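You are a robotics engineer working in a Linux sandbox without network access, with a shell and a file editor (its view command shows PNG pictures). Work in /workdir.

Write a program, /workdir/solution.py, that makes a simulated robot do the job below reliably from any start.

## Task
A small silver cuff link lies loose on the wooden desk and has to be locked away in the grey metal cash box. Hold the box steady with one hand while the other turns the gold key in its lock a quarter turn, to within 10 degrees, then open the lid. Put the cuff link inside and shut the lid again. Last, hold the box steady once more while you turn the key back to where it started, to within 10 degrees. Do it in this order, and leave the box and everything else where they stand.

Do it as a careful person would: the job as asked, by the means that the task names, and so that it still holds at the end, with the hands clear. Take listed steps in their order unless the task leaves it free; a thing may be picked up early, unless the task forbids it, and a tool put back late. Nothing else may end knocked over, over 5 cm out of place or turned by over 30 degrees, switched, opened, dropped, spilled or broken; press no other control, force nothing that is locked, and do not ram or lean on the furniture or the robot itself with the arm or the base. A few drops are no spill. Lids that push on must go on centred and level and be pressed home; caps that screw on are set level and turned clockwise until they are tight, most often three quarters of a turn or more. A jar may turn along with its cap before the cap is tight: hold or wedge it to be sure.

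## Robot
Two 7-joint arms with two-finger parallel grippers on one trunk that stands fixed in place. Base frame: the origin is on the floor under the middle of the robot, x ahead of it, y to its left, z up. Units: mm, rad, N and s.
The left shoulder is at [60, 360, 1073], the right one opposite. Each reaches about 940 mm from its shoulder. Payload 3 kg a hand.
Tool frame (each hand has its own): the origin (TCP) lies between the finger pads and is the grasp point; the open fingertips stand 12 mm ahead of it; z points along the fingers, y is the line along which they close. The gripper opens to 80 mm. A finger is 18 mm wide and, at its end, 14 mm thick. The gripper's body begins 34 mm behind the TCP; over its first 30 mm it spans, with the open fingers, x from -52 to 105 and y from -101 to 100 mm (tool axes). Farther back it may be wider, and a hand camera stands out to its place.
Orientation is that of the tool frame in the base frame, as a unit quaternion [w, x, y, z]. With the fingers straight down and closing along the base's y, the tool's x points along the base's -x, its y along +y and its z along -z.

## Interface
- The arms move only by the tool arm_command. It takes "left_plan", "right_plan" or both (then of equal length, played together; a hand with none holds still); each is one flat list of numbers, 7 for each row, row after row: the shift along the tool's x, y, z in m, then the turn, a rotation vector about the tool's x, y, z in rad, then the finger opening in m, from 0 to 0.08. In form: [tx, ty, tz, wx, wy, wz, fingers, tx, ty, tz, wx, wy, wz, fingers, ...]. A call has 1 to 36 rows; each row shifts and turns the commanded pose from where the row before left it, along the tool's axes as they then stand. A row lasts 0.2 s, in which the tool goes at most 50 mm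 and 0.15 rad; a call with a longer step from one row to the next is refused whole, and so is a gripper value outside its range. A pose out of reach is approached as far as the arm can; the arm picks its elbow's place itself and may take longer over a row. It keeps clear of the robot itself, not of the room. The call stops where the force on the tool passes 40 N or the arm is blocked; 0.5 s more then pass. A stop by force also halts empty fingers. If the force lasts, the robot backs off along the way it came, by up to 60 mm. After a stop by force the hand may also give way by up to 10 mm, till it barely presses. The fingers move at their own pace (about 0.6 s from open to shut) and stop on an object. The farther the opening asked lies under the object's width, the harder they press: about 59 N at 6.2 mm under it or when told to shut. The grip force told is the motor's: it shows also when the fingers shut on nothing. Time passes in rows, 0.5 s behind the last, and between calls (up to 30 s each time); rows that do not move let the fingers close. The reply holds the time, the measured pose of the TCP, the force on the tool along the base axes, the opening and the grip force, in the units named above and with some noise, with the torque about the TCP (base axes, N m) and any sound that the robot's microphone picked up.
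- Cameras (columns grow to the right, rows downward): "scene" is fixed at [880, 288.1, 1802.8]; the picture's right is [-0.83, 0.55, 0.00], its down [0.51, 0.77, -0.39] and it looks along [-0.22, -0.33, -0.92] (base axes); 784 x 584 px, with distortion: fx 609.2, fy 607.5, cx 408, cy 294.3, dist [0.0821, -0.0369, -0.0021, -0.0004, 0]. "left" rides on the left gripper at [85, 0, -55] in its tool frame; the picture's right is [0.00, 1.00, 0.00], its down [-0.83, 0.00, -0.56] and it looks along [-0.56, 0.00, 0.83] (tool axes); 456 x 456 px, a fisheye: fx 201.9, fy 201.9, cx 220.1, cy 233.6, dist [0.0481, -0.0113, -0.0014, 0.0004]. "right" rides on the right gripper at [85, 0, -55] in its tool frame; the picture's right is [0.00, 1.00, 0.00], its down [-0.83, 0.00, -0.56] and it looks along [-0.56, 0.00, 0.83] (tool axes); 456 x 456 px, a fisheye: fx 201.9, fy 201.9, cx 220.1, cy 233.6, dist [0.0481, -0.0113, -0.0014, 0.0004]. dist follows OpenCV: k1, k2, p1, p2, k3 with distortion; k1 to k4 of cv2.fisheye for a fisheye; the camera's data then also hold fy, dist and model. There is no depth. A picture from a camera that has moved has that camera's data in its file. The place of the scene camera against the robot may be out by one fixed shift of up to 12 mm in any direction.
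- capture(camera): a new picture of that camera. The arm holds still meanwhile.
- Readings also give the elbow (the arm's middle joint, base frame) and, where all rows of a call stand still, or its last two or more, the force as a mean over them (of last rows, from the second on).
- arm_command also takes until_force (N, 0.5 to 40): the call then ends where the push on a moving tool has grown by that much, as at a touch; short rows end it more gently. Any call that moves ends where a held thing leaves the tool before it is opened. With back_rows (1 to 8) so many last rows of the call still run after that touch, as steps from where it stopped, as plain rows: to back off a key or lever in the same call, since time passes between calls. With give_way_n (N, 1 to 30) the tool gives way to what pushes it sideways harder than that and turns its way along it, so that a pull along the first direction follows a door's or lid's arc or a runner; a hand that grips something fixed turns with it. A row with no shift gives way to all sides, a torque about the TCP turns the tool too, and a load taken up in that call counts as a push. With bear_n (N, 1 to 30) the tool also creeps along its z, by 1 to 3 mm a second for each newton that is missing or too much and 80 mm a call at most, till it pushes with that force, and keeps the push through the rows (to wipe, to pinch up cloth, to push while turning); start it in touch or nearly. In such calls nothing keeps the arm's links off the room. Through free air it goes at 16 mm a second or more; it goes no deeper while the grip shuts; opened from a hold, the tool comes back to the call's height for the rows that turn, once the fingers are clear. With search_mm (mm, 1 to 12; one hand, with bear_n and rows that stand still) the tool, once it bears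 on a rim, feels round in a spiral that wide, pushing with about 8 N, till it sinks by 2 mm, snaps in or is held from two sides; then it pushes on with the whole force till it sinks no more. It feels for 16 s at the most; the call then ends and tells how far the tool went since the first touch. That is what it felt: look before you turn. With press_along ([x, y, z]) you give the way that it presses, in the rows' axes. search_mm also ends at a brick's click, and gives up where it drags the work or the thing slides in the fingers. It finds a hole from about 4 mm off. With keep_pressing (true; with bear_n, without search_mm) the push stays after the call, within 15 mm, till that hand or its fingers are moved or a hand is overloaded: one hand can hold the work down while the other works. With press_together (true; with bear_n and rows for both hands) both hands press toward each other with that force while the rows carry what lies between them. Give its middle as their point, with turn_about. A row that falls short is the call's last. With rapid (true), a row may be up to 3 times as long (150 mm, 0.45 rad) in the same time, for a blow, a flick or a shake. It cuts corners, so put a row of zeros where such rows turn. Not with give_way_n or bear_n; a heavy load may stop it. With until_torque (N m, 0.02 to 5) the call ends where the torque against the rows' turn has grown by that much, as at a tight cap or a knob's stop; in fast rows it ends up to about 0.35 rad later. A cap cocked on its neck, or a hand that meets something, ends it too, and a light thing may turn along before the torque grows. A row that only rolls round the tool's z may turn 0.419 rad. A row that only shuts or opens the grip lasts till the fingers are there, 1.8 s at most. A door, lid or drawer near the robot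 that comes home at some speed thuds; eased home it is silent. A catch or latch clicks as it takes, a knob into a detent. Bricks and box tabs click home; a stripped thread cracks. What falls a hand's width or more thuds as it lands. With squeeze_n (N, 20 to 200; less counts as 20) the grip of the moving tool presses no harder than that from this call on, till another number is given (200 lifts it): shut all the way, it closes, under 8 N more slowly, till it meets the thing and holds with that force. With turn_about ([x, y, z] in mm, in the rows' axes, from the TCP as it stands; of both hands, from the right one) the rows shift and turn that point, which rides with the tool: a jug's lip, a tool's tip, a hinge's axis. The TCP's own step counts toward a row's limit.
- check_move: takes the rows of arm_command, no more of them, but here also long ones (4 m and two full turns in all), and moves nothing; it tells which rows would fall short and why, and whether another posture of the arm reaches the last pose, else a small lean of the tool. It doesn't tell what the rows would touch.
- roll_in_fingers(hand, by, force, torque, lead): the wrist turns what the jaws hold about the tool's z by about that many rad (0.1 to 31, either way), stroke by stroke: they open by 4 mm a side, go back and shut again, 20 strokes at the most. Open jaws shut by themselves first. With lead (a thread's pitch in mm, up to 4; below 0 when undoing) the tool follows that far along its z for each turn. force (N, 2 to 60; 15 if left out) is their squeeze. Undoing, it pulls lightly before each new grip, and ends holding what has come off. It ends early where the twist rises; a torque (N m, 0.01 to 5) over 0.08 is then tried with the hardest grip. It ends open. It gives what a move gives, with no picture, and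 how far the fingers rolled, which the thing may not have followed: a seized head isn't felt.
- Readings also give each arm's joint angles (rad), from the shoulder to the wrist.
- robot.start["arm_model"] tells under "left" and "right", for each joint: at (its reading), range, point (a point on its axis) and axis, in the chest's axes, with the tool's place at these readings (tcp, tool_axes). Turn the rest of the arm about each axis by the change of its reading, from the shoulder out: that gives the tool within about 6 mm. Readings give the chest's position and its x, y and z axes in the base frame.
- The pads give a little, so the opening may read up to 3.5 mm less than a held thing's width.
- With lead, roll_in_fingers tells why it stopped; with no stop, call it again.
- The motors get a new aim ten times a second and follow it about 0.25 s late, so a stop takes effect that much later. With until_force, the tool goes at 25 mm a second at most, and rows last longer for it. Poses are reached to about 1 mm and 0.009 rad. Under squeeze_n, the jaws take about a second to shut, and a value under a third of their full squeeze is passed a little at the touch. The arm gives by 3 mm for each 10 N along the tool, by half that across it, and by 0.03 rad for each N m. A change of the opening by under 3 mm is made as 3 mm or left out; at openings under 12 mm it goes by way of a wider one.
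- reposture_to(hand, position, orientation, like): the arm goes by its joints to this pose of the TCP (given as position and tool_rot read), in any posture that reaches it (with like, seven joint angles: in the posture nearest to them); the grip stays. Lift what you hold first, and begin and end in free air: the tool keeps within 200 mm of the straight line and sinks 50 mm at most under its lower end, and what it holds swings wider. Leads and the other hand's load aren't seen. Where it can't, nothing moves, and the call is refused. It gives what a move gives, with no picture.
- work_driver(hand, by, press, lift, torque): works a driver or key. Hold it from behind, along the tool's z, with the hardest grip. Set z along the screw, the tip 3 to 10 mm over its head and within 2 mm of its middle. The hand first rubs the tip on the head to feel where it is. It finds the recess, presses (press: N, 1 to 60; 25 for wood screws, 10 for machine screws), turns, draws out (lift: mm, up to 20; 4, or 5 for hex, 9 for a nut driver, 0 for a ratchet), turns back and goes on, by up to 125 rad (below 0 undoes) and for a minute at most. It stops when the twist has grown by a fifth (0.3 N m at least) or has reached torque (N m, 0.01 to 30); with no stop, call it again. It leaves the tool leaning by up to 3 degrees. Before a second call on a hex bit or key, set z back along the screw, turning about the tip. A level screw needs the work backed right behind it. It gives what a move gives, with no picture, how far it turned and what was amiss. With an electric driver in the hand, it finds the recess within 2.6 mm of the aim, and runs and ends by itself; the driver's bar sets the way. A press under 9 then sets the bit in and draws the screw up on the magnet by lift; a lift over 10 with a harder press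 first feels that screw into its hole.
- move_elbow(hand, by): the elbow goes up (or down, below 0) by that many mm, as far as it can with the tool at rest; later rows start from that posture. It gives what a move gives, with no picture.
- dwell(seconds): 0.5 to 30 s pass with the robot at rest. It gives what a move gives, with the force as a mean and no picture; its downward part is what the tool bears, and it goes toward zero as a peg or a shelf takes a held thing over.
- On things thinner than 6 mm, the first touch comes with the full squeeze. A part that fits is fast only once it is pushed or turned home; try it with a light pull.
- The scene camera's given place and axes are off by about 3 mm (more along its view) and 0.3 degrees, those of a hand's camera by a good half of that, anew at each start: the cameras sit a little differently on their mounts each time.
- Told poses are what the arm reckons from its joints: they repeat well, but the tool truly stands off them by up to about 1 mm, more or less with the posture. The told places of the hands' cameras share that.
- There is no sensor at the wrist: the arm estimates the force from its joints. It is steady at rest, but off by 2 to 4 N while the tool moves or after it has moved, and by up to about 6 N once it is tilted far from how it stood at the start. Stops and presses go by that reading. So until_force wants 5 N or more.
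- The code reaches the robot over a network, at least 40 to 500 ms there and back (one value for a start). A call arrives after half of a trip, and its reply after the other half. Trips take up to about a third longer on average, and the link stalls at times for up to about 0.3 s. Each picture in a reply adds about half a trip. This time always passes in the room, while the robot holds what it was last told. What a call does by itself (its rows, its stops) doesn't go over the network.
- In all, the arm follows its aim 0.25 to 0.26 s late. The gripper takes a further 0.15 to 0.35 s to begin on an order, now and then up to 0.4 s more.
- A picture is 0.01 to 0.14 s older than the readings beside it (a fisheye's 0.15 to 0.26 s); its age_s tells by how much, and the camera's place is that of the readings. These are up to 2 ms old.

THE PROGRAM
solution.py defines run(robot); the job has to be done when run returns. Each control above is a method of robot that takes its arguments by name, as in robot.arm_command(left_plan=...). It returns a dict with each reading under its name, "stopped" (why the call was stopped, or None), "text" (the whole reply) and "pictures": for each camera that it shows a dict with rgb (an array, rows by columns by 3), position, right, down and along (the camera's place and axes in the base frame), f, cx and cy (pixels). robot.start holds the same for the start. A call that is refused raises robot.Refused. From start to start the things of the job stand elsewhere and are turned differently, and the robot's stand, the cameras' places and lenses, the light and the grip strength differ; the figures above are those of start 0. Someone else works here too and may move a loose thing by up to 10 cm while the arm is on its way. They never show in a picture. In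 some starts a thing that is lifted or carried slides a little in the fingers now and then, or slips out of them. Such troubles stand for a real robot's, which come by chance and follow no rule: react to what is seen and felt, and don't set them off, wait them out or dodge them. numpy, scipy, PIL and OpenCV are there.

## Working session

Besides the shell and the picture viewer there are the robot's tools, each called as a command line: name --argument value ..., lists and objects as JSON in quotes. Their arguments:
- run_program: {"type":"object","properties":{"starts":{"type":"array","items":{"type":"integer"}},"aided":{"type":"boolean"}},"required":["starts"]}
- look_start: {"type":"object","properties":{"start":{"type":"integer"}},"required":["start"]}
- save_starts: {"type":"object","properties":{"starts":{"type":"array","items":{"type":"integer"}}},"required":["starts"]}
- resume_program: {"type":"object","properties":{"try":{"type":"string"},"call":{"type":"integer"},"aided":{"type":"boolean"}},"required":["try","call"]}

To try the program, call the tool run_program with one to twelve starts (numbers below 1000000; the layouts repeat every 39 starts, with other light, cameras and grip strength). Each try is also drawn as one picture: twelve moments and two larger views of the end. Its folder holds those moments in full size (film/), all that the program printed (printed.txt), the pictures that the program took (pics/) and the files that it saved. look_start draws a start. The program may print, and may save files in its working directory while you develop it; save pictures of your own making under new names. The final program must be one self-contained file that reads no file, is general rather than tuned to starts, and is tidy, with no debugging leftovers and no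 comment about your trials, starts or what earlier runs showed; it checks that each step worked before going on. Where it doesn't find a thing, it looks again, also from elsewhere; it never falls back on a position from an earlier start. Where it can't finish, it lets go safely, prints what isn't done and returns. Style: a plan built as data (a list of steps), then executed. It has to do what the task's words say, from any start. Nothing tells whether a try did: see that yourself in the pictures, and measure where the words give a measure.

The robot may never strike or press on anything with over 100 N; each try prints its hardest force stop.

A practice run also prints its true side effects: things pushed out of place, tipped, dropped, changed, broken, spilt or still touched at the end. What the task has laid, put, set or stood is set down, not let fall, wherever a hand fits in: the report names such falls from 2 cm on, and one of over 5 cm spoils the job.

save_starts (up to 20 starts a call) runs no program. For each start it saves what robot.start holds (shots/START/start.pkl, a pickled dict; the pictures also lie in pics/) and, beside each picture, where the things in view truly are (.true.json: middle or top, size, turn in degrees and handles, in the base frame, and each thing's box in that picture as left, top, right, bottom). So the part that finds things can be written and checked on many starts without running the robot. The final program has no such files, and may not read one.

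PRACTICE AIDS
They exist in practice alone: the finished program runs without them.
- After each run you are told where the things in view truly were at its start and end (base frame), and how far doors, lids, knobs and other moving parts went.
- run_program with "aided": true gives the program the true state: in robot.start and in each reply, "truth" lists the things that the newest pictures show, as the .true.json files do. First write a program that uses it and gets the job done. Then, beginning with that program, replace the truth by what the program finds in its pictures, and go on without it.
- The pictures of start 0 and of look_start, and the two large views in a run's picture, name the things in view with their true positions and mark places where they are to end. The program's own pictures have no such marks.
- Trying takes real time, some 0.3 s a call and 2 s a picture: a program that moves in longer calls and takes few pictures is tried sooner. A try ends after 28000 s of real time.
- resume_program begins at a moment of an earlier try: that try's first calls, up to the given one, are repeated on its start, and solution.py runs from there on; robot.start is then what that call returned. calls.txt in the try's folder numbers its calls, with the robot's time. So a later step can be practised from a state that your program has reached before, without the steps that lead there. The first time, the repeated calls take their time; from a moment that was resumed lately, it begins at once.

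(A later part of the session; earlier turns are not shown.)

View /workdir/v/m0.jpg

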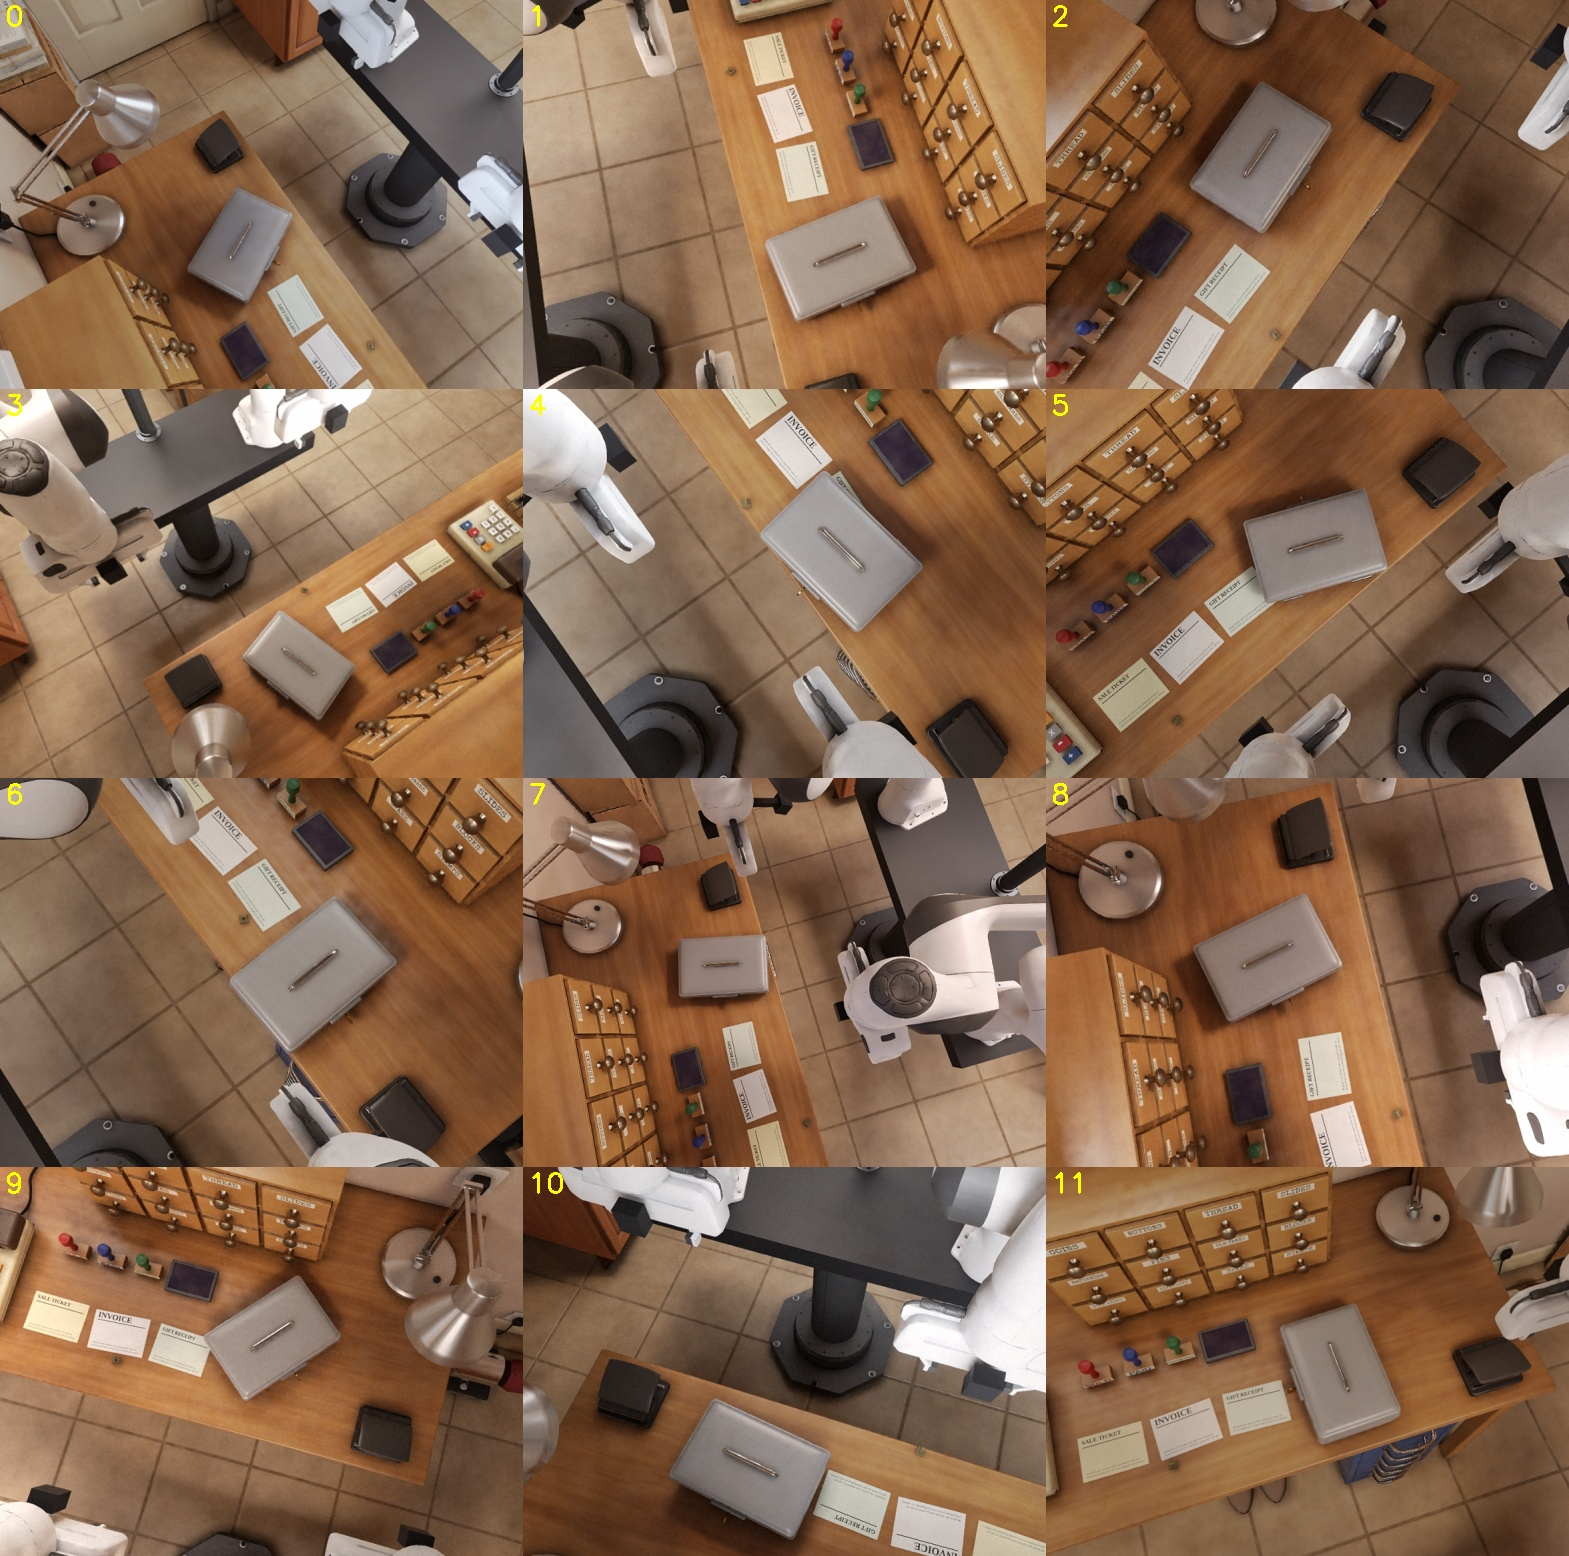

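```bash
cd /workdir; cat > tbl.py <<'E'
import json,pickle,numpy as np
def truth(i):
    T={}
    for c in ['scene','left','right']:
        for t in json.load(open(f'shots/{i}/pics/000_{c}.true.json'))['things']:
            T.setdefault(t['name'],dict(t)); 
            if 'box' in t: T[t['name']].setdefault('cams',[]).append(c[0])
    return T
if __name__=='__main__':
  for i in range(40):
    T=truth(i)
    b=T['cash box'];k=T.get('cash box key');l=T['cash box lid'];c=T.get('cuff link')
    f=(b['yaw']-90+180)%360-180
    hp=T.get('hole punch')
    print(i,'box',b['centre'],'front',f,'k',k and (k['shut_open'],k['now'],k['centre'][2]),'| link',c and (c['centre'],c['size'],c['yaw'],c['tilt'],''.join(c.get('cams',[]))), hp and (hp['centre'],hp['yaw']))
  for i in range(40):
    s=pickle.load(open(f'shots/{i}/start.pkl','rb'))
    print(i,s['left_position'],s['right_position'],s['chest position'],s['pictures']['scene']['position'],s['pictures']['scene']['f'],s['pictures']['left']['f'], s['left_tool_rot'],s['right_tool_rot'])
  print(truth(5))
E
python3 tbl.py
```

```text
0 box [793.0, 6.0, 786.0] front 119.0 k ([0.0, 90.0], 0.0, 793.0) | link ([663.0, 377.0, 768.0], [19.0, 19.0, 17.0], -128.0, 0, 'sr') None
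1 box [775.0, -13.0, 786.0] front -83.0 k ([0.0, 90.0], 0.0, 793.0) | link ([668.0, 479.0, 768.0], [19.0, 19.0, 17.0], -55.0, 0, 'slr') ([695.0, -280.0, 779.0], -90.0)
2 box [848.0, -31.0, 786.0] front -178.0 k ([0.0, 90.0], 0.0, 793.0) | link ([635.0, 232.0, 768.0], [19.0, 19.0, 17.0], 163.0, 0, 'slr') ([695.0, -280.0, 779.0], -90.0)
3 box [809.0, -27.0, 786.0] front -71.0 k ([0.0, 90.0], 0.0, 793.0) | link ([636.0, 118.0, 768.0], [19.0, 19.0, 17.0], -138.0, 0, 'sr') ([695.0, -280.0, 779.0], -90.0)
4 box [707.0, 129.0, 787.0] front -171.0 k ([0.0, 90.0], 0.0, 793.0) | link ([625.0, 313.0, 768.0], [19.0, 19.0, 17.0], -122.0, 0, 'sr') ([695.0, -280.0, 779.0], -90.0)
5 box [741.0, 14.0, 787.0] front -25.0 k ([0.0, 90.0], 0.0, 793.0) | link ([659.0, 454.0, 768.0], [19.0, 19.0, 17.0], 103.0, 0, 'slr') ([695.0, -280.0, 779.0], -90.0)
6 box [723.0, 58.0, 786.0] front -87.0 k ([0.0, 90.0], 0.0, 793.0) | link ([697.0, 232.0, 768.0], [19.0, 19.0, 17.0], -27.0, 0, 'slr') ([695.0, -230.0, 779.0], -90.0)
7 box [742.0, 19.0, 786.0] front 77.0 k ([0.0, 90.0], 0.0, 793.0) | link ([639.0, 507.0, 768.0], [19.0, 19.0, 17.0], 122.0, 0, 'slr') ([695.0, -230.0, 779.0], -90.0)
8 box [823.0, 17.0, 786.0] front 104.0 k ([0.0, 90.0], 0.0, 793.0) | link ([638.0, 373.0, 768.0], [19.0, 19.0, 17.0], -66.0, 0, 'slr') None
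9 box [831.0, 55.0, 787.0] front -131.0 k ([0.0, 90.0], 0.0, 793.0) | link ([699.0, 382.0, 768.0], [19.0, 19.0, 17.0], -171.0, 0, 'sr') ([695.0, -230.0, 779.0], -90.0)
10 box [713.0, 4.0, 786.0] front -7.0 k ([0.0, 90.0], 0.0, 793.0) | link ([572.0, 300.0, 768.0], [19.0, 19.0, 17.0], 164.0, 0, 'slr') None
11 box [764.0, 24.0, 786.0] front 92.0 k ([0.0, 90.0], 0.0, 793.0) | link ([696.0, 385.0, 768.0], [19.0, 19.0, 17.0], 87.0, 0, 'sr') ([695.0, -280.0, 779.0], -90.0)
12 box [841.0, 75.0, 786.0] front -94.0 k ([0.0, 90.0], 0.0, 793.0) | link ([624.0, 204.0, 768.0], [19.0, 19.0, 17.0], 157.0, 0, 'slr') ([695.0, -230.0, 779.0], -90.0)
13 box [738.0, -11.0, 786.0] front -117.0 k None | link ([700.0, 441.0, 768.0], [19.0, 19.0, 17.0], 141.0, 0, 'slr') None
14 box [866.0, -5.0, 786.0] front 68.0 k ([0.0, 90.0], 0.0, 793.0) | link ([684.0, 196.0, 768.0], [19.0, 19.0, 17.0], -38.0, 0, 'sr') ([695.0, -280.0, 779.0], -90.0)
15 box [806.0, 1.0, 786.0] front -115.0 k ([0.0, 90.0], 0.0, 793.0) | link ([598.0, 362.0, 768.0], [19.0, 19.0, 17.0], -89.0, 0, 'slr') ([645.0, -280.0, 779.0], -90.0)
16 box [750.0, 73.0, 787.0] front 20.0 k ([0.0, 90.0], 0.0, 794.0) | link ([680.0, 323.0, 768.0], [19.0, 19.0, 17.0], 25.0, 0, 'slr') None
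17 box [820.0, -22.0, 786.0] front 96.0 k ([0.0, 90.0], 0.0, 793.0) | link ([581.0, 210.0, 768.0], [19.0, 19.0, 17.0], 49.0, 0, 'slr') ([645.0, -280.0, 779.0], -90.0)
18 box [895.0, -44.0, 786.0] front 108.0 k ([0.0, 90.0], 0.0, 793.0) | link ([695.0, 121.0, 768.0], [19.0, 19.0, 17.0], -44.0, 0, 'slr') ([745.0, -280.0, 779.0], -90.0)
19 box [848.0, -6.0, 786.0] front 162.0 k ([0.0, 90.0], 0.0, 793.0) | link ([635.0, 435.0, 768.0], [19.0, 19.0, 17.0], 159.0, 0, 'slr') ([695.0, -280.0, 779.0], -90.0)
20 box [761.0, -65.0, 786.0] front 80.0 k ([0.0, 90.0], 0.0, 793.0) | link ([648.0, 227.0, 768.0], [19.0, 19.0, 17.0], -178.0, 0, 'sr') ([695.0, -280.0, 779.0], -90.0)
21 box [755.0, -41.0, 786.0] front -106.0 k ([0.0, 90.0], 0.0, 793.0) | link ([672.0, 435.0, 768.0], [19.0, 19.0, 17.0], 147.0, 0, 'slr') ([695.0, -280.0, 779.0], -90.0)
22 box [756.0, 36.0, 786.0] front -92.0 k ([0.0, 90.0], 0.0, 793.0) | link ([741.0, 167.0, 768.0], [19.0, 19.0, 17.0], -44.0, 0, 's') ([745.0, -280.0, 779.0], -90.0)
23 box [792.0, -48.0, 786.0] front -98.0 k ([0.0, 90.0], 0.0, 793.0) | link ([742.0, 360.0, 768.0], [19.0, 19.0, 17.0], 143.0, 0, 'slr') ([745.0, -280.0, 779.0], -90.0)
24 box [809.0, -11.0, 786.0] front 130.0 k ([0.0, 90.0], 0.0, 793.0) | link ([723.0, 448.0, 768.0], [19.0, 19.0, 17.0], -136.0, 0, 'slr') ([745.0, -280.0, 779.0], -90.0)
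25 box [657.0, -197.0, 787.0] front 149.0 k ([0.0, 90.0], 0.0, 793.0) | link ([795.0, 22.0, 768.0], [19.0, 19.0, 17.0], 70.0, 0, 's') ([435.0, -407.0, 779.0], -135.0)
26 box [840.0, 38.0, 786.0] front 135.0 k ([0.0, 90.0], 0.0, 793.0) | link ([638.0, 160.0, 768.0], [19.0, 19.0, 17.0], 124.0, 0, 'slr') None
27 box [791.0, 97.0, 787.0] front 12.0 k ([0.0, 90.0], 0.0, 794.0) | link ([668.0, 236.0, 768.0], [19.0, 19.0, 17.0], -177.0, 0, 'sr') None
28 box [705.0, 8.0, 787.0] front 127.0 k ([0.0, 90.0], 0.0, 793.0) | link ([625.0, 473.0, 768.0], [19.0, 19.0, 17.0], 147.0, 0, 'slr') None
29 box [751.0, 4.0, 786.0] front 111.0 k ([0.0, 90.0], 0.0, 793.0) | link ([624.0, 221.0, 768.0], [19.0, 19.0, 17.0], 65.0, 0, 'sr') ([645.0, -280.0, 779.0], -90.0)
30 box [678.0, 68.0, 787.0] front 151.0 k ([0.0, 90.0], 0.0, 793.0) | link ([587.0, 400.0, 768.0], [19.0, 19.0, 17.0], 176.0, 0, 'slr') ([645.0, -230.0, 779.0], -90.0)
31 box [718.0, 48.0, 786.0] front -75.0 k ([0.0, 90.0], 0.0, 793.0) | link ([703.0, 518.0, 768.0], [19.0, 19.0, 17.0], -97.0, 0, 'sr') ([695.0, -230.0, 779.0], -90.0)
32 box [664.0, 6.0, 787.0] front -151.0 k ([0.0, 90.0], 0.0, 793.0) | link ([638.0, 443.0, 768.0], [19.0, 19.0, 17.0], 63.0, 0, 'slr') None
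33 box [857.0, -64.0, 786.0] front 81.0 k ([0.0, 90.0], 0.0, 793.0) | link ([682.0, 429.0, 768.0], [19.0, 19.0, 17.0], 20.0, 0, 'slr') None
34 box [733.0, 40.0, 786.0] front 39.0 k ([0.0, 90.0], 0.0, 793.0) | link ([702.0, 489.0, 768.0], [19.0, 19.0, 17.0], -98.0, 0, 'sr') None
35 box [748.0, 3.0, 786.0] front -108.0 k ([0.0, 90.0], 0.0, 793.0) | link ([661.0, 191.0, 768.0], [19.0, 19.0, 17.0], -149.0, 0, 'slr') None
36 box [704.0, -29.0, 786.0] front -112.0 k ([0.0, 90.0], 0.0, 793.0) | link ([649.0, 153.0, 768.0], [19.0, 19.0, 17.0], 105.0, 0, 'slr') ([645.0, -280.0, 779.0], -90.0)
37 box [831.0, 22.0, 786.0] front -87.0 k ([0.0, 90.0], 0.0, 793.0) | link ([597.0, 403.0, 768.0], [19.0, 19.0, 17.0], -76.0, 0, 'slr') ([645.0, -230.0, 779.0], -90.0)
38 box [796.0, 59.0, 786.0] front -94.0 k ([0.0, 90.0], 0.0, 793.0) | link ([648.0, 479.0, 768.0], [19.0, 19.0, 17.0], -121.0, 0, 'slr') None
39 box [793.0, 6.0, 786.0] front 119.0 k ([0.0, 90.0], 0.0, 793.0) | link ([663.0, 377.0, 768.0], [19.0, 19.0, 17.0], -128.0, 0, 'sr') None
0 [494.8, 322.8, 1198.3] [473.7, -105.3, 1214.5] [0.1, -0.1, 1073.0] [ 880.   288.1 1802.8] 609.2 201.9 [0.0, 0.0, 1.0, 0.0] [0.0, 0.0, 1.0, 0.0]
1 [570.6, 296.5, 1194.7] [551.2, -249.6, 1127.7] [0.2, -0.1, 1073.2] [ 633.1 -189.2 1815.1] 789.2 201.9 [0.0, 0.0, 1.0, 0.0] [0.0, 0.0, 1.0, 0.0]
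2 [540.1, 198.0, 1213.3] [510.7, -254.1, 1178.1] [-0.3, -0.1, 1072.9] [ 615.2  113.3 1792.6] 789.2 201.9 [0.0, 0.0, 1.0, 0.0] [0.0, -0.001, 1.0, -0.001]
3 [480.6, 219.3, 1197.2] [516.2, -257.5, 1163.3] [-0.1, -0.1, 1073.0] [ 906.2 -169.3 1792.5] 551.5 201.9 [0.0, -0.001, 1.0, 0.0] [0.0, 0.0, 1.0, 0.0]
4 [478.1, 318.3, 1168.4] [540.7, -80.8, 1137.8] [-0.0, 0.1, 1073.3] [ 559.6   68.9 1754.2] 789.2 201.9 [0.0, 0.0, 1.0, 0.0] [0.0, 0.0, 1.0, 0.001]
5 [533.2, 245.5, 1144.9] [557.1, -152.4, 1163.1] [0.1, 0.0, 1073.0] [ 633.6   93.8 1839.9] 789.2 201.9 [0.0, 0.001, 1.0, 0.0] [0.0, 0.0, 1.0, 0.0]
6 [624.3, 298.0, 1152.9] [542.2, -178.1, 1123.1] [0.1, 0.1, 1072.9] [ 518.1  -84.2 1703.1] 789.2 201.9 [0.0, 0.0, 1.0, 0.0] [0.0, 0.0, 1.0, 0.0]
7 [470.4, 249.0, 1150.0] [602.1, -130.0, 1184.2] [-0.1, -0.1, 1073.1] [ 604.5  267.5 1831.8] 538.2 201.9 [0.0, -0.001, 1.0, 0.0] [0.0, 0.0, 1.0, 0.0]
8 [548.3, 271.9, 1177.2] [642.0, -145.1, 1222.6] [-0.2, 0.1, 1072.9] [ 771.5  208.5 1804.9] 760.1 201.9 [0.0, -0.001, 1.0, 0.0] [0.0, 0.0, 1.0, 0.0]
9 [458.1, 238.9, 1173.3] [521.2, -202.6, 1142.1] [0.0, -0.1, 1073.0] [ 650.     7.1 1815.6] 707.7 201.9 [0.0, 0.0, 1.0, 0.0] [0.0, 0.0, 1.0, 0.0]
10 [590.0, 273.5, 1171.7] [516.2, -166.3, 1190.6] [0.0, 0.0, 1073.0] [ 884.5  145.2 1726.9] 747.6 201.9 [0.0, -0.001, 1.0, 0.0] [0.0, -0.001, 1.0, 0.0]
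11 [421.6, 296.4, 1132.2] [629.5, -233.5, 1141.3] [0.1, 0.0, 1072.7] [ 426.  170. 1788.] 789.2 201.9 [0.0, 0.0, 1.0, -0.001] [0.0, 0.0, 1.0, 0.0]
12 [527.5, 344.8, 1148.1] [652.6, -212.3, 1198.3] [0.1, -0.0, 1073.1] [ 878.6  -34.1 1808.3] 616.4 201.9 [0.0, 0.0, 1.0, 0.0] [0.0, 0.0, 1.0, 0.0]
13 [560.5, 208.9, 1204.9] [474.3, -202.1, 1211.7] [0.0, -0.1, 1073.1] [ 956.7   88.2 2187.7] 789.2 201.9 [0.0, -0.001, 1.0, 0.0] [-0.001, -0.001, 1.0, 0.0]
14 [481.9, 291.7, 1186.2] [630.0, -259.2, 1190.5] [-0.2, 0.2, 1073.0] [1030.1  -41.5 1814.6] 593.3 201.9 [-0.001, 0.0, 1.0, 0.0] [0.0, 0.0, 1.0, 0.0]
15 [553.2, 272.2, 1206.5] [564.8, -224.2, 1167.5] [-0.0, -0.0, 1072.9] [ 759.8  -14.7 1833.8] 778.4 201.9 [0.001, -0.001, 1.0, -0.001] [-0.001, 0.001, 1.0, 0.0]
16 [584.9, 353.1, 1206.0] [616.7, -181.7, 1212.7] [-0.0, -0.0, 1072.9] [ 856.7   34.1 1760.7] 602.4 201.9 [0.0, -0.001, 1.0, 0.0] [0.0, 0.0, 1.0, 0.0]
17 [573.8, 242.8, 1117.5] [615.1, -218.9, 1202.9] [-0.2, 0.1, 1072.8] [ 983.8  229.7 1735.8] 782.6 201.9 [-0.001, 0.0, 1.0, 0.0] [0.0, 0.0, 1.0, 0.0]
18 [524.3, 208.8, 1115.2] [620.7, -288.4, 1132.3] [-0.1, 0.1, 1073.2] [1030.7  -72.6 1775. ] 580.4 201.9 [0.0, -0.001, 1.0, 0.0] [0.0, -0.001, 1.0, 0.0]
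19 [570.9, 239.8, 1208.9] [596.9, -249.6, 1126.7] [0.1, -0.0, 1073.1] [ 735.4  188.7 1863.3] 769.1 201.9 [0.0, 0.0, 1.0, -0.001] [-0.001, 0.001, 1.0, 0.002]
20 [472.6, 245.8, 1203.3] [622.8, -317.2, 1172.1] [-0.2, 0.0, 1072.9] [ 764.1  189.6 1811.5] 789.2 201.9 [0.0, 0.0, 1.0, 0.0] [0.0, 0.001, 1.0, 0.0]
21 [617.0, 248.1, 1214.1] [586.0, -196.6, 1198.6] [0.1, -0.1, 1073.0] [ 920.8   11.5 1796.8] 753.5 201.9 [0.0, 0.0, 1.0, 0.0] [0.0, -0.001, 1.0, 0.0]
22 [537.1, 252.0, 1171.0] [571.9, -176.0, 1145.4] [-0.1, 0.1, 1073.0] [ 787.    20.  1747.7] 789.2 201.9 [0.0, 0.0, 1.0, 0.0] [0.001, 0.0, 1.0, 0.0]
23 [509.6, 233.9, 1119.1] [615.5, -305.4, 1115.1] [-0.0, -0.1, 1073.0] [ 546.8   44.2 1827.4] 789.2 201.9 [0.0, -0.001, 1.0, 0.0] [-0.001, 0.001, 1.0, -0.001]
24 [583.6, 257.7, 1192.4] [633.2, -231.0, 1152.9] [0.1, -0.1, 1072.9] [1026.8   31.7 1792.8] 768.1 201.9 [0.0, 0.0, 1.0, 0.0] [0.0, 0.0, 1.0, 0.0]
25 [562.8, 81.7, 1195.3] [467.5, -390.6, 1214.5] [0.0, 0.1, 1073.0] [ 724.7  118.8 1743.3] 551.5 201.9 [0.0, 0.0, 1.0, 0.0] [0.0, 0.0, 1.0, 0.0]
26 [493.1, 271.3, 1155.3] [484.7, -175.7, 1165.2] [-0.1, 0.1, 1072.9] [ 968.6  150.6 1772.7] 714.1 201.9 [0.0, -0.001, 1.0, 0.0] [0.0, 0.0, 1.0, 0.0]
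27 [556.1, 373.0, 1218.0] [569.6, -153.6, 1192.7] [-0.0, 0.0, 1073.0] [ 918.5   75.  1778.9] 737.6 201.9 [0.001, 0.0, 1.0, -0.001] [-0.001, 0.001, 1.0, 0.0]
28 [440.4, 308.6, 1148.0] [471.2, -114.8, 1222.8] [0.0, 0.0, 1073.0] [ 693.3  224.2 1863.1] 631.4 201.9 [-0.001, 0.0, 1.0, -0.001] [0.0, 0.001, 1.0, 0.001]
29 [474.2, 250.9, 1180.8] [556.1, -239.7, 1125.2] [-0.1, -0.1, 1073.0] [ 657.9  186.4 1786.4] 789.2 201.9 [0.0, 0.0, 1.0, 0.0] [0.0, 0.0, 1.0, 0.0]
30 [551.1, 385.6, 1146.4] [583.0, -63.3, 1159.2] [0.0, -0.2, 1073.0] [ 679.5   59.9 1812.8] 768.8 201.9 [-0.001, 0.001, 1.0, 0.0] [0.0, 0.0, 1.0, 0.0]
31 [574.5, 395.0, 1211.5] [653.8, -244.5, 1156.2] [0.0, -0.1, 1073.0] [ 908.9  134.3 1851. ] 789.2 201.9 [-0.001, 0.0, 1.0, 0.0] [0.0, 0.0, 1.0, 0.0]
32 [472.5, 262.0, 1127.9] [485.1, -188.6, 1198.1] [0.0, 0.1, 1073.1] [ 828.7  -12.6 1791.6] 739.9 201.9 [0.0, 0.0, 1.0, -0.001] [0.001, 0.0, 1.0, 0.001]
33 [619.8, 282.3, 1189.1] [538.8, -143.7, 1217.2] [-0.0, 0.2, 1073.1] [ 881.1  118.5 1854.3] 729.4 201.9 [-0.001, 0.001, 1.0, 0.0] [0.0, 0.0, 1.0, 0.0]
34 [484.5, 367.0, 1148.0] [476.8, -90.8, 1184.9] [-0.0, -0.1, 1073.0] [ 898.   196.2 1822.3] 789.2 201.9 [0.0, 0.0, 1.0, 0.0] [0.0, 0.0, 1.0, 0.0]
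35 [614.5, 293.1, 1153.5] [505.4, -154.2, 1188.6] [0.0, -0.0, 1073.1] [ 844.3  -14.8 1756.9] 747.2 201.9 [0.0, 0.0, 1.0, 0.0] [0.001, 0.0, 1.0, 0.0]
36 [543.0, 251.4, 1125.5] [623.6, -263.9, 1197.6] [-0.1, -0.1, 1072.8] [ 732.9 -216.5 1726.8] 745.1 201.9 [0.0, -0.001, 1.0, 0.0] [0.0, -0.001, 1.0, 0.0]
37 [558.0, 314.3, 1138.7] [566.1, -257.6, 1159.3] [-0.1, 0.1, 1073.0] [1079.6  149.2 1814.8] 789.2 201.9 [0.0, 0.0, 1.0, 0.0] [0.0, -0.001, 1.0, 0.0]
38 [563.7, 295.4, 1180.8] [544.0, -107.2, 1196.0] [-0.0, 0.0, 1073.0] [ 658.3  -49.  1804.9] 789.2 201.9 [0.0, 0.0, 1.0, 0.0] [0.0, 0.001, 1.0, 0.0]
39 [438.2, 294.1, 1200.0] [526.0, -161.4, 1178.3] [-0.1, 0.1, 1073.1] [ 632.7  274.7 1818.7] 697.7 201.9 [0.0, 0.001, 1.0, 0.001] [0.0, 0.0, 1.0, 0.0]
{'cash box': {'name': 'cash box', 'centre': [741.0, 14.0, 787.0], 'size': [250.0, 168.0, 53.0], 'yaw': 65.0, 'tilt': 0, 'foot_top_z': [760.0, 814.0], 'box': [344, 273, 507, 320], 'cams': ['s', 'l', 'r']}, 'cash box key': {'name': 'cash box key', 'centre': [829.0, -27.0, 793.0], 'handles': [[832.0, -28.0, 793.0]], 'moves': 'turns', 'axis': [-0.91, 0.42, 0.0], 'pivot': [814.0, -20.0, 793.0], 'now': 0.0, 'shut_open': [0.0, 90.0], 'box': [381, 160, 386, 170], 'cams': ['s']}, 'cash box lid': {'name': 'cash box lid', 'centre': [743.0, 13.0, 837.0], 'handles': [[820.0, -23.0, 821.0]], 'moves': 'turns', 'axis': [-0.42, -0.91, 0.0], 'pivot': [663.0, 51.0, 815.0], 'now': -0.0, 'shut_open': [0.0, 105.0], 'box': [296, 149, 512, 322], 'cams': ['s', 'l', 'r']}, 'cuff link': {'name': 'cuff link', 'centre': [659.0, 454.0, 768.0], 'size': [19.0, 19.0, 17.0], 'yaw': 103.0, 'tilt': 0, 'foot_top_z': [760.0, 777.0], 'box': [187, 489, 205, 507], 'cams': ['s', 'l', 'r']}, 'hole punch lever': {'name': 'hole punch lever', 'centre': [685.0, -280.0, 818.0], 'handles':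 [[658.0, -280.0, 832.0]], 'moves': 'turns', 'axis': [0.0, -1.0, 0.0], 'pivot': [724.0, -280.0, 794.0], 'now': -0.0, 'shut_open': [0.0, 16.0], 'box': [547, 77, 653, 167], 'cams': ['s', 'l', 'r']}, 'hole punch': {'name': 'hole punch', 'centre': [695.0, -280.0, 779.0], 'size': [115.0, 105.0, 38.0], 'yaw': -90.0, 'tilt': 0, 'foot_top_z': [760.0, 798.0], 'box': [533, 72, 644, 180], 'cams': ['s', 'l', 'r']}, 'gift receipt card': {'name': 'gift receipt card', 'centre': [760.0, 200.0, 760.0], 'size': [125.0, 90.0, 1.0], 'yaw': -93.0, 'tilt': 0, 'foot_top_z': [760.0, 761.0], 'box': [237, 265, 346, 372], 'cams': ['s', 'l', 'r']}}
```

View /workdir/v/m12.jpg

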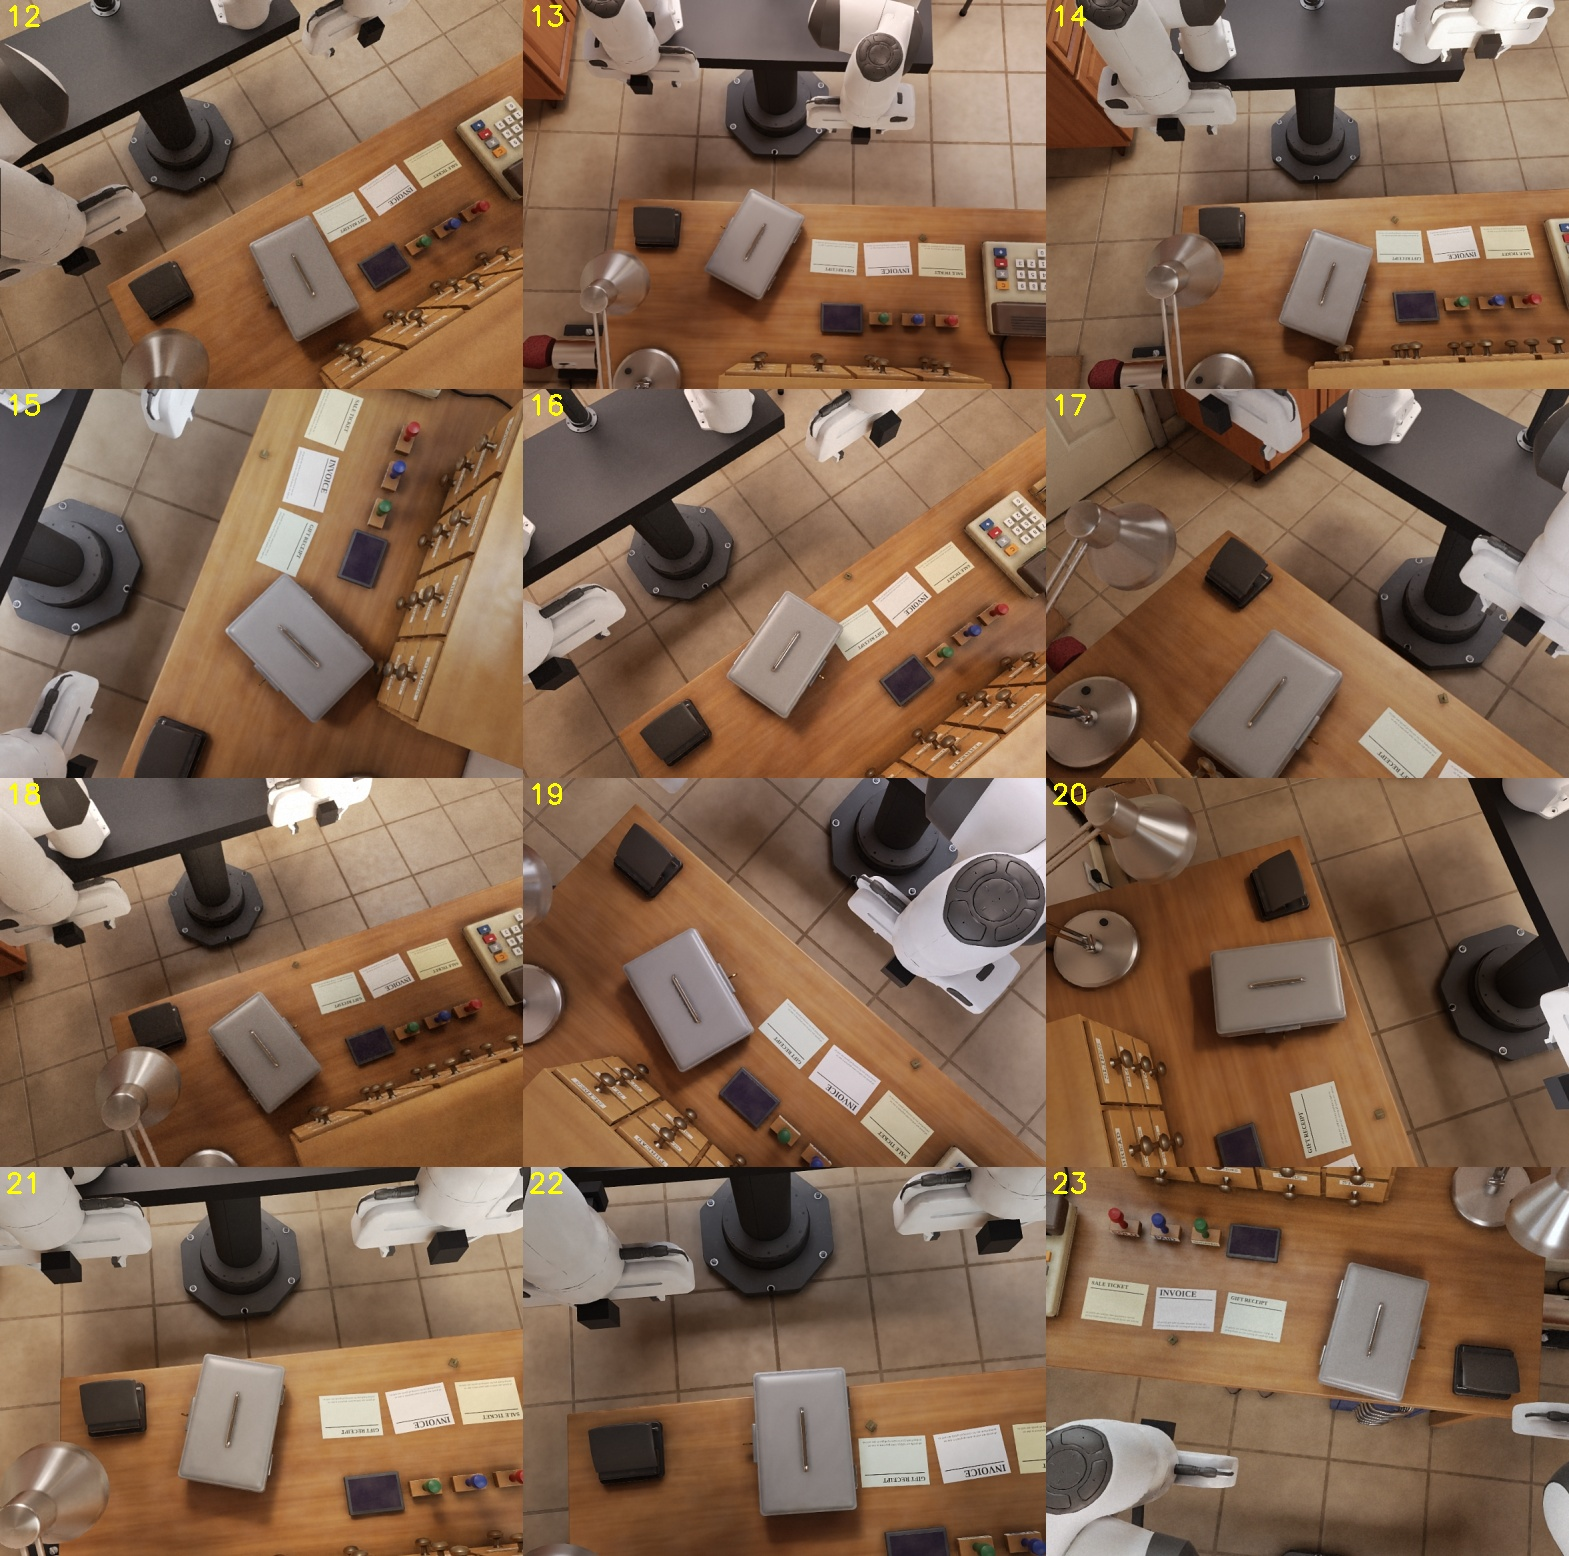

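View /workdir/v/m24.jpg

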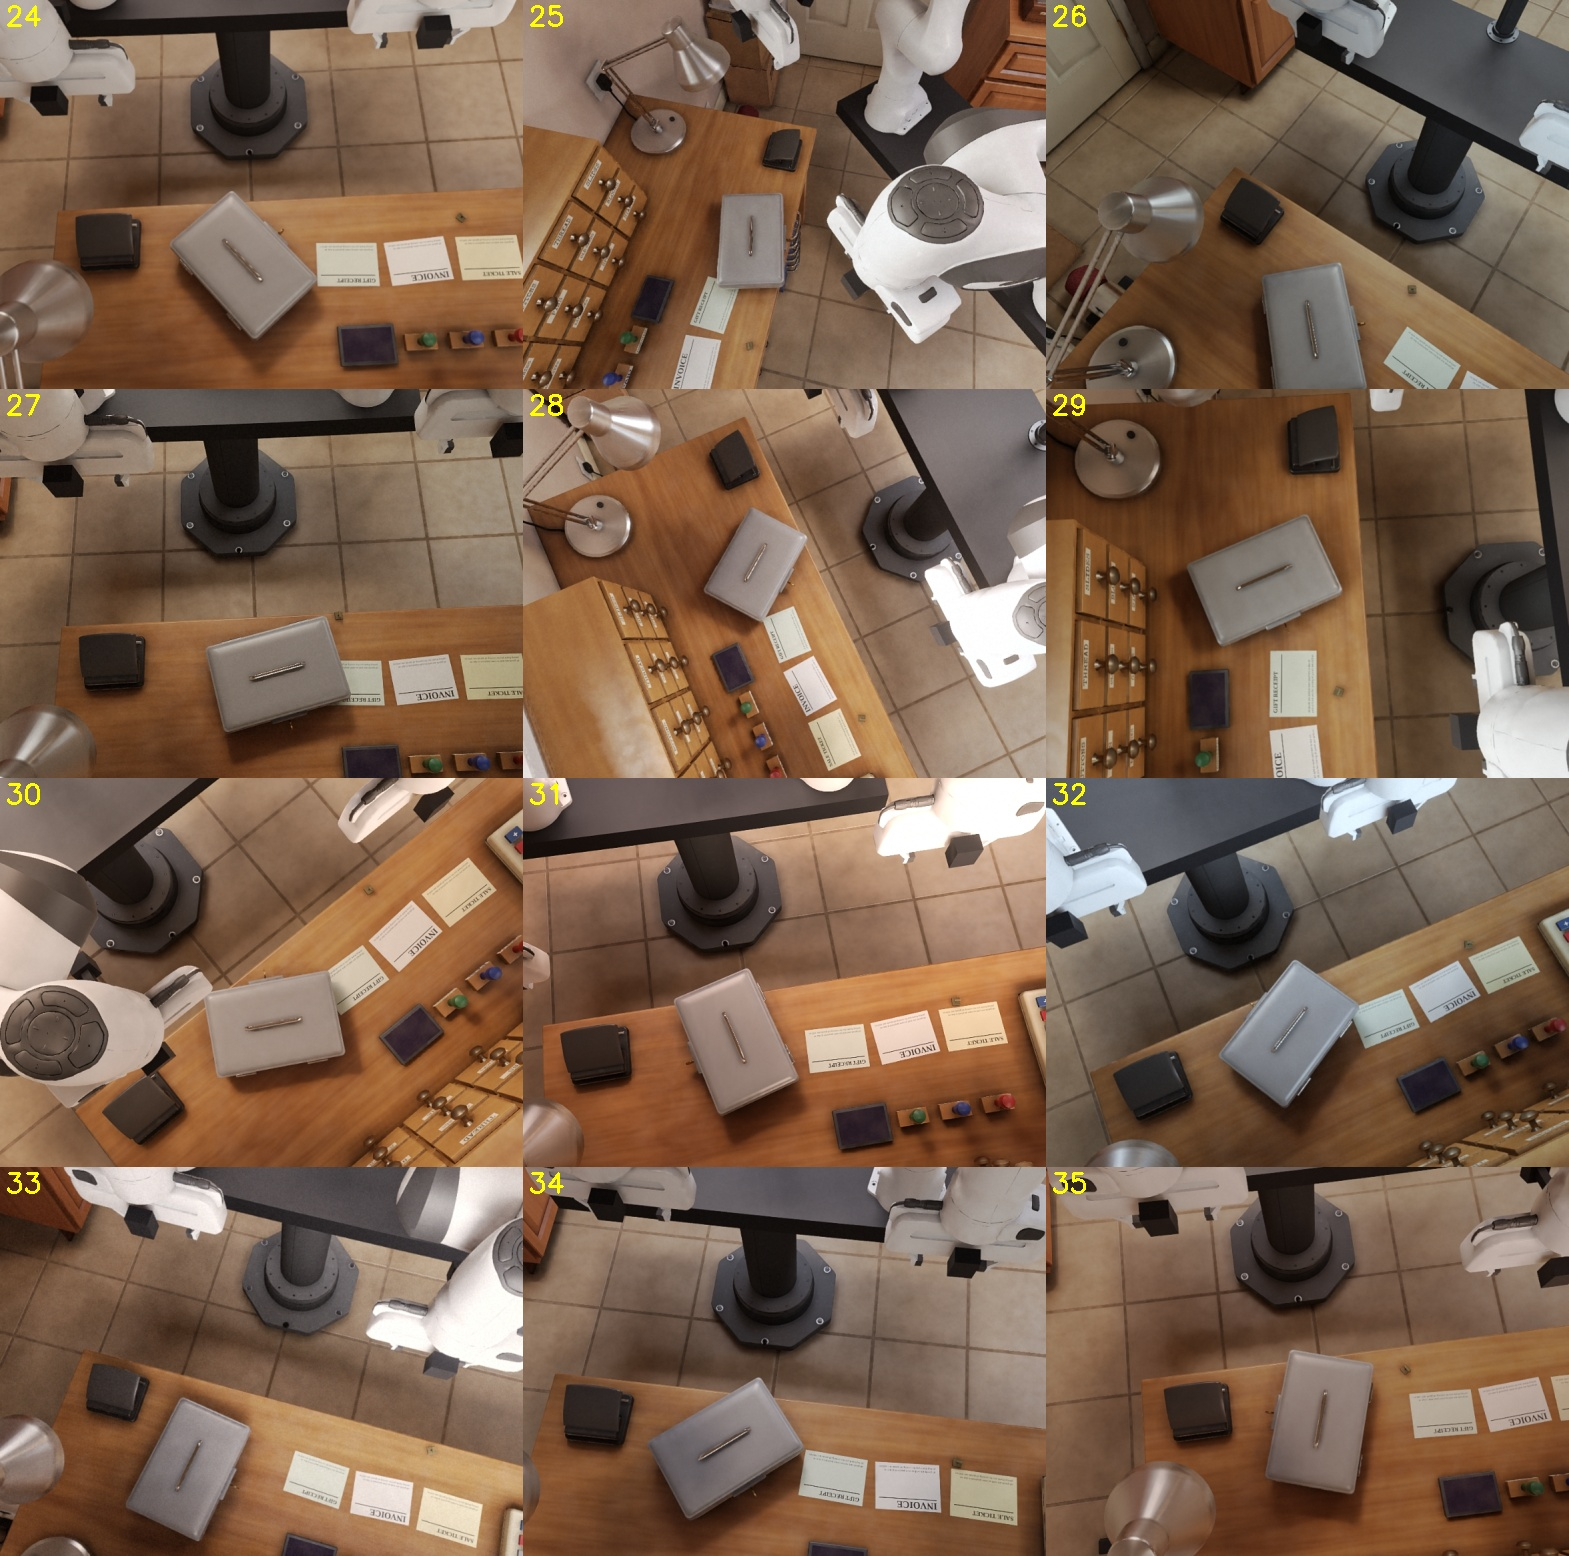

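```bash
cd /workdir; cat > base.py <<'E'
import numpy as np, cv2, pickle
from scipy.spatial.transform import Rotation as Rot
UP=np.array([0,0,1.])
def unit(v): v=np.asarray(v,float); return v/np.linalg.norm(v)
def rot(axis,ang): return Rot.from_rotvec(unit(axis)*ang).as_matrix()
def qmat(q): return Rot.from_quat([q[1],q[2],q[3],q[0]]).as_matrix()
def frame(z,x):
    z=unit(z); x=np.asarray(x,float); x=unit(x-z*(x@z)); return np.column_stack([x,np.cross(z,x),z])
class Bot:
    def __init__(s,robot):
        s.r=robot; s.last=robot.start; s.grip={h:min(80,robot.start[h+'_grip_width']) for h in('left','right')}; s.n=0; s.shots=[]
    def pose(s,h): return np.array(s.last[h+'_position'],float),qmat(s.last[h+'_tool_rot'])
    def rows(s,h,poses,step=40,turn=.13,grip=None):
        p,R=s.pose(h); out=[]
        if grip is not None: s.grip[h]=grip
        for q,S in poses:
            w=Rot.from_matrix(R.T@S).as_rotvec()
            n=max(1,int(np.ceil(max(np.linalg.norm(q-p)/step,np.linalg.norm(w)/turn))))
            d=(q-p)/n
            for i in range(n):
                out.append([*(R.T@d/1000),*(w/n),s.grip[h]/1000]); R=R@Rot.from_rotvec(w/n).as_matrix()
            p=np.array(q,float)
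        return out
    def go(s,h,poses,step=40,turn=.13,grip=None,**kw):
        rows=s.rows(h,poses,step,turn,grip)
        for i in range(0,len(rows),36):
            s.last=s.r.arm_command(**{h+'_plan':[float(x) for r in rows[i:i+36] for x in r]},**kw)
            if s.last['stopped']: print('STOP',s.last['stopped']); break
        p,R=s.pose(h); print(h,'err',np.round(p-poses[-1][0],1),round(float(np.linalg.norm(Rot.from_matrix(R.T@poses[-1][1]).as_rotvec())),3),'F',s.last[h+'_contact_force'],'T',s.last[h+'_ft_torque'],'w',s.last[h+'_grip_width'],'q',s.last[h+'_joint angles'])
        return s.last
    def snap(s,c,tag=''):
        r=s.r.capture(camera=c); p=r['pictures'][c]
        s.shots.append(dict(tag=tag,cam=c,pic=p,read={k:v for k,v in r.items() if k!='pictures'}))
        pickle.dump(s.shots,open('shots.pkl','wb'))
        return r
E
cat base.py > solution.py; cat >> solution.py <<'E'
def run(robot):
    b=Bot(robot)
    T={t['name']:t for t in robot.start['truth']}
    print(robot.start['truth'])
    c=np.array(T['cash box']['centre']); k=T['cash box key']; f=-unit(k['axis']); s=np.cross(UP,f); K=np.array(k['centre'])
    h='left'
    r=b.go(h,[(K+f*60+UP*200,frame(-UP,f))]); print(r['text'],r.keys(),r['pictures'].keys())
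    b.snap(h,'a')
    b.go(h,[(K+f*40+UP*80,frame(-UP,f))]); b.snap(h,'b')
    b.go(h,[(K+f*45+UP*30,frame(-UP-0.5*f,f))]); b.snap(h,'c')
    b.go(h,[(K+f*45+UP*30+s*70,frame(-UP-0.2*f,f+s))]); b.snap(h,'d')
    b.go(h,[(K+f*45+UP*10+s*70,frame(-UP+0.1*f,f+s))]); b.snap(h,'e')
    b.go(h,[(K+f*45+UP*80+s*70,frame(-UP,f+s)),(K+UP*80+s*30,frame(-UP,s))]); b.snap(h,'f')
    b.go(h,[(c+UP*130+s*130,frame(-UP,s))]); b.snap(h,'g')
    b.go(h,[(c+UP*130+s*200,frame(-UP,s)),(c+UP*50+s*200,frame(-UP,s))]); b.snap(h,'h')
    L=np.array(T['cuff link']['centre'])
    b.go(h,[(c+UP*130+s*200,frame(-UP,s)),(L+UP*130,frame(-UP,[-1,0,0])),(L+UP*30,frame(-UP,[-1,0,0]))]); b.snap(h,'i')
    b.go(h,[(L+UP*20,frame(-UP,[-1,1,0]))]); b.snap(h,'j')
    b.snap('scene','k')
E
sed -i 's/s=np.cross(UP,f);/s=-np.cross(UP,f);/' solution.py
```

```text
(no output)
```

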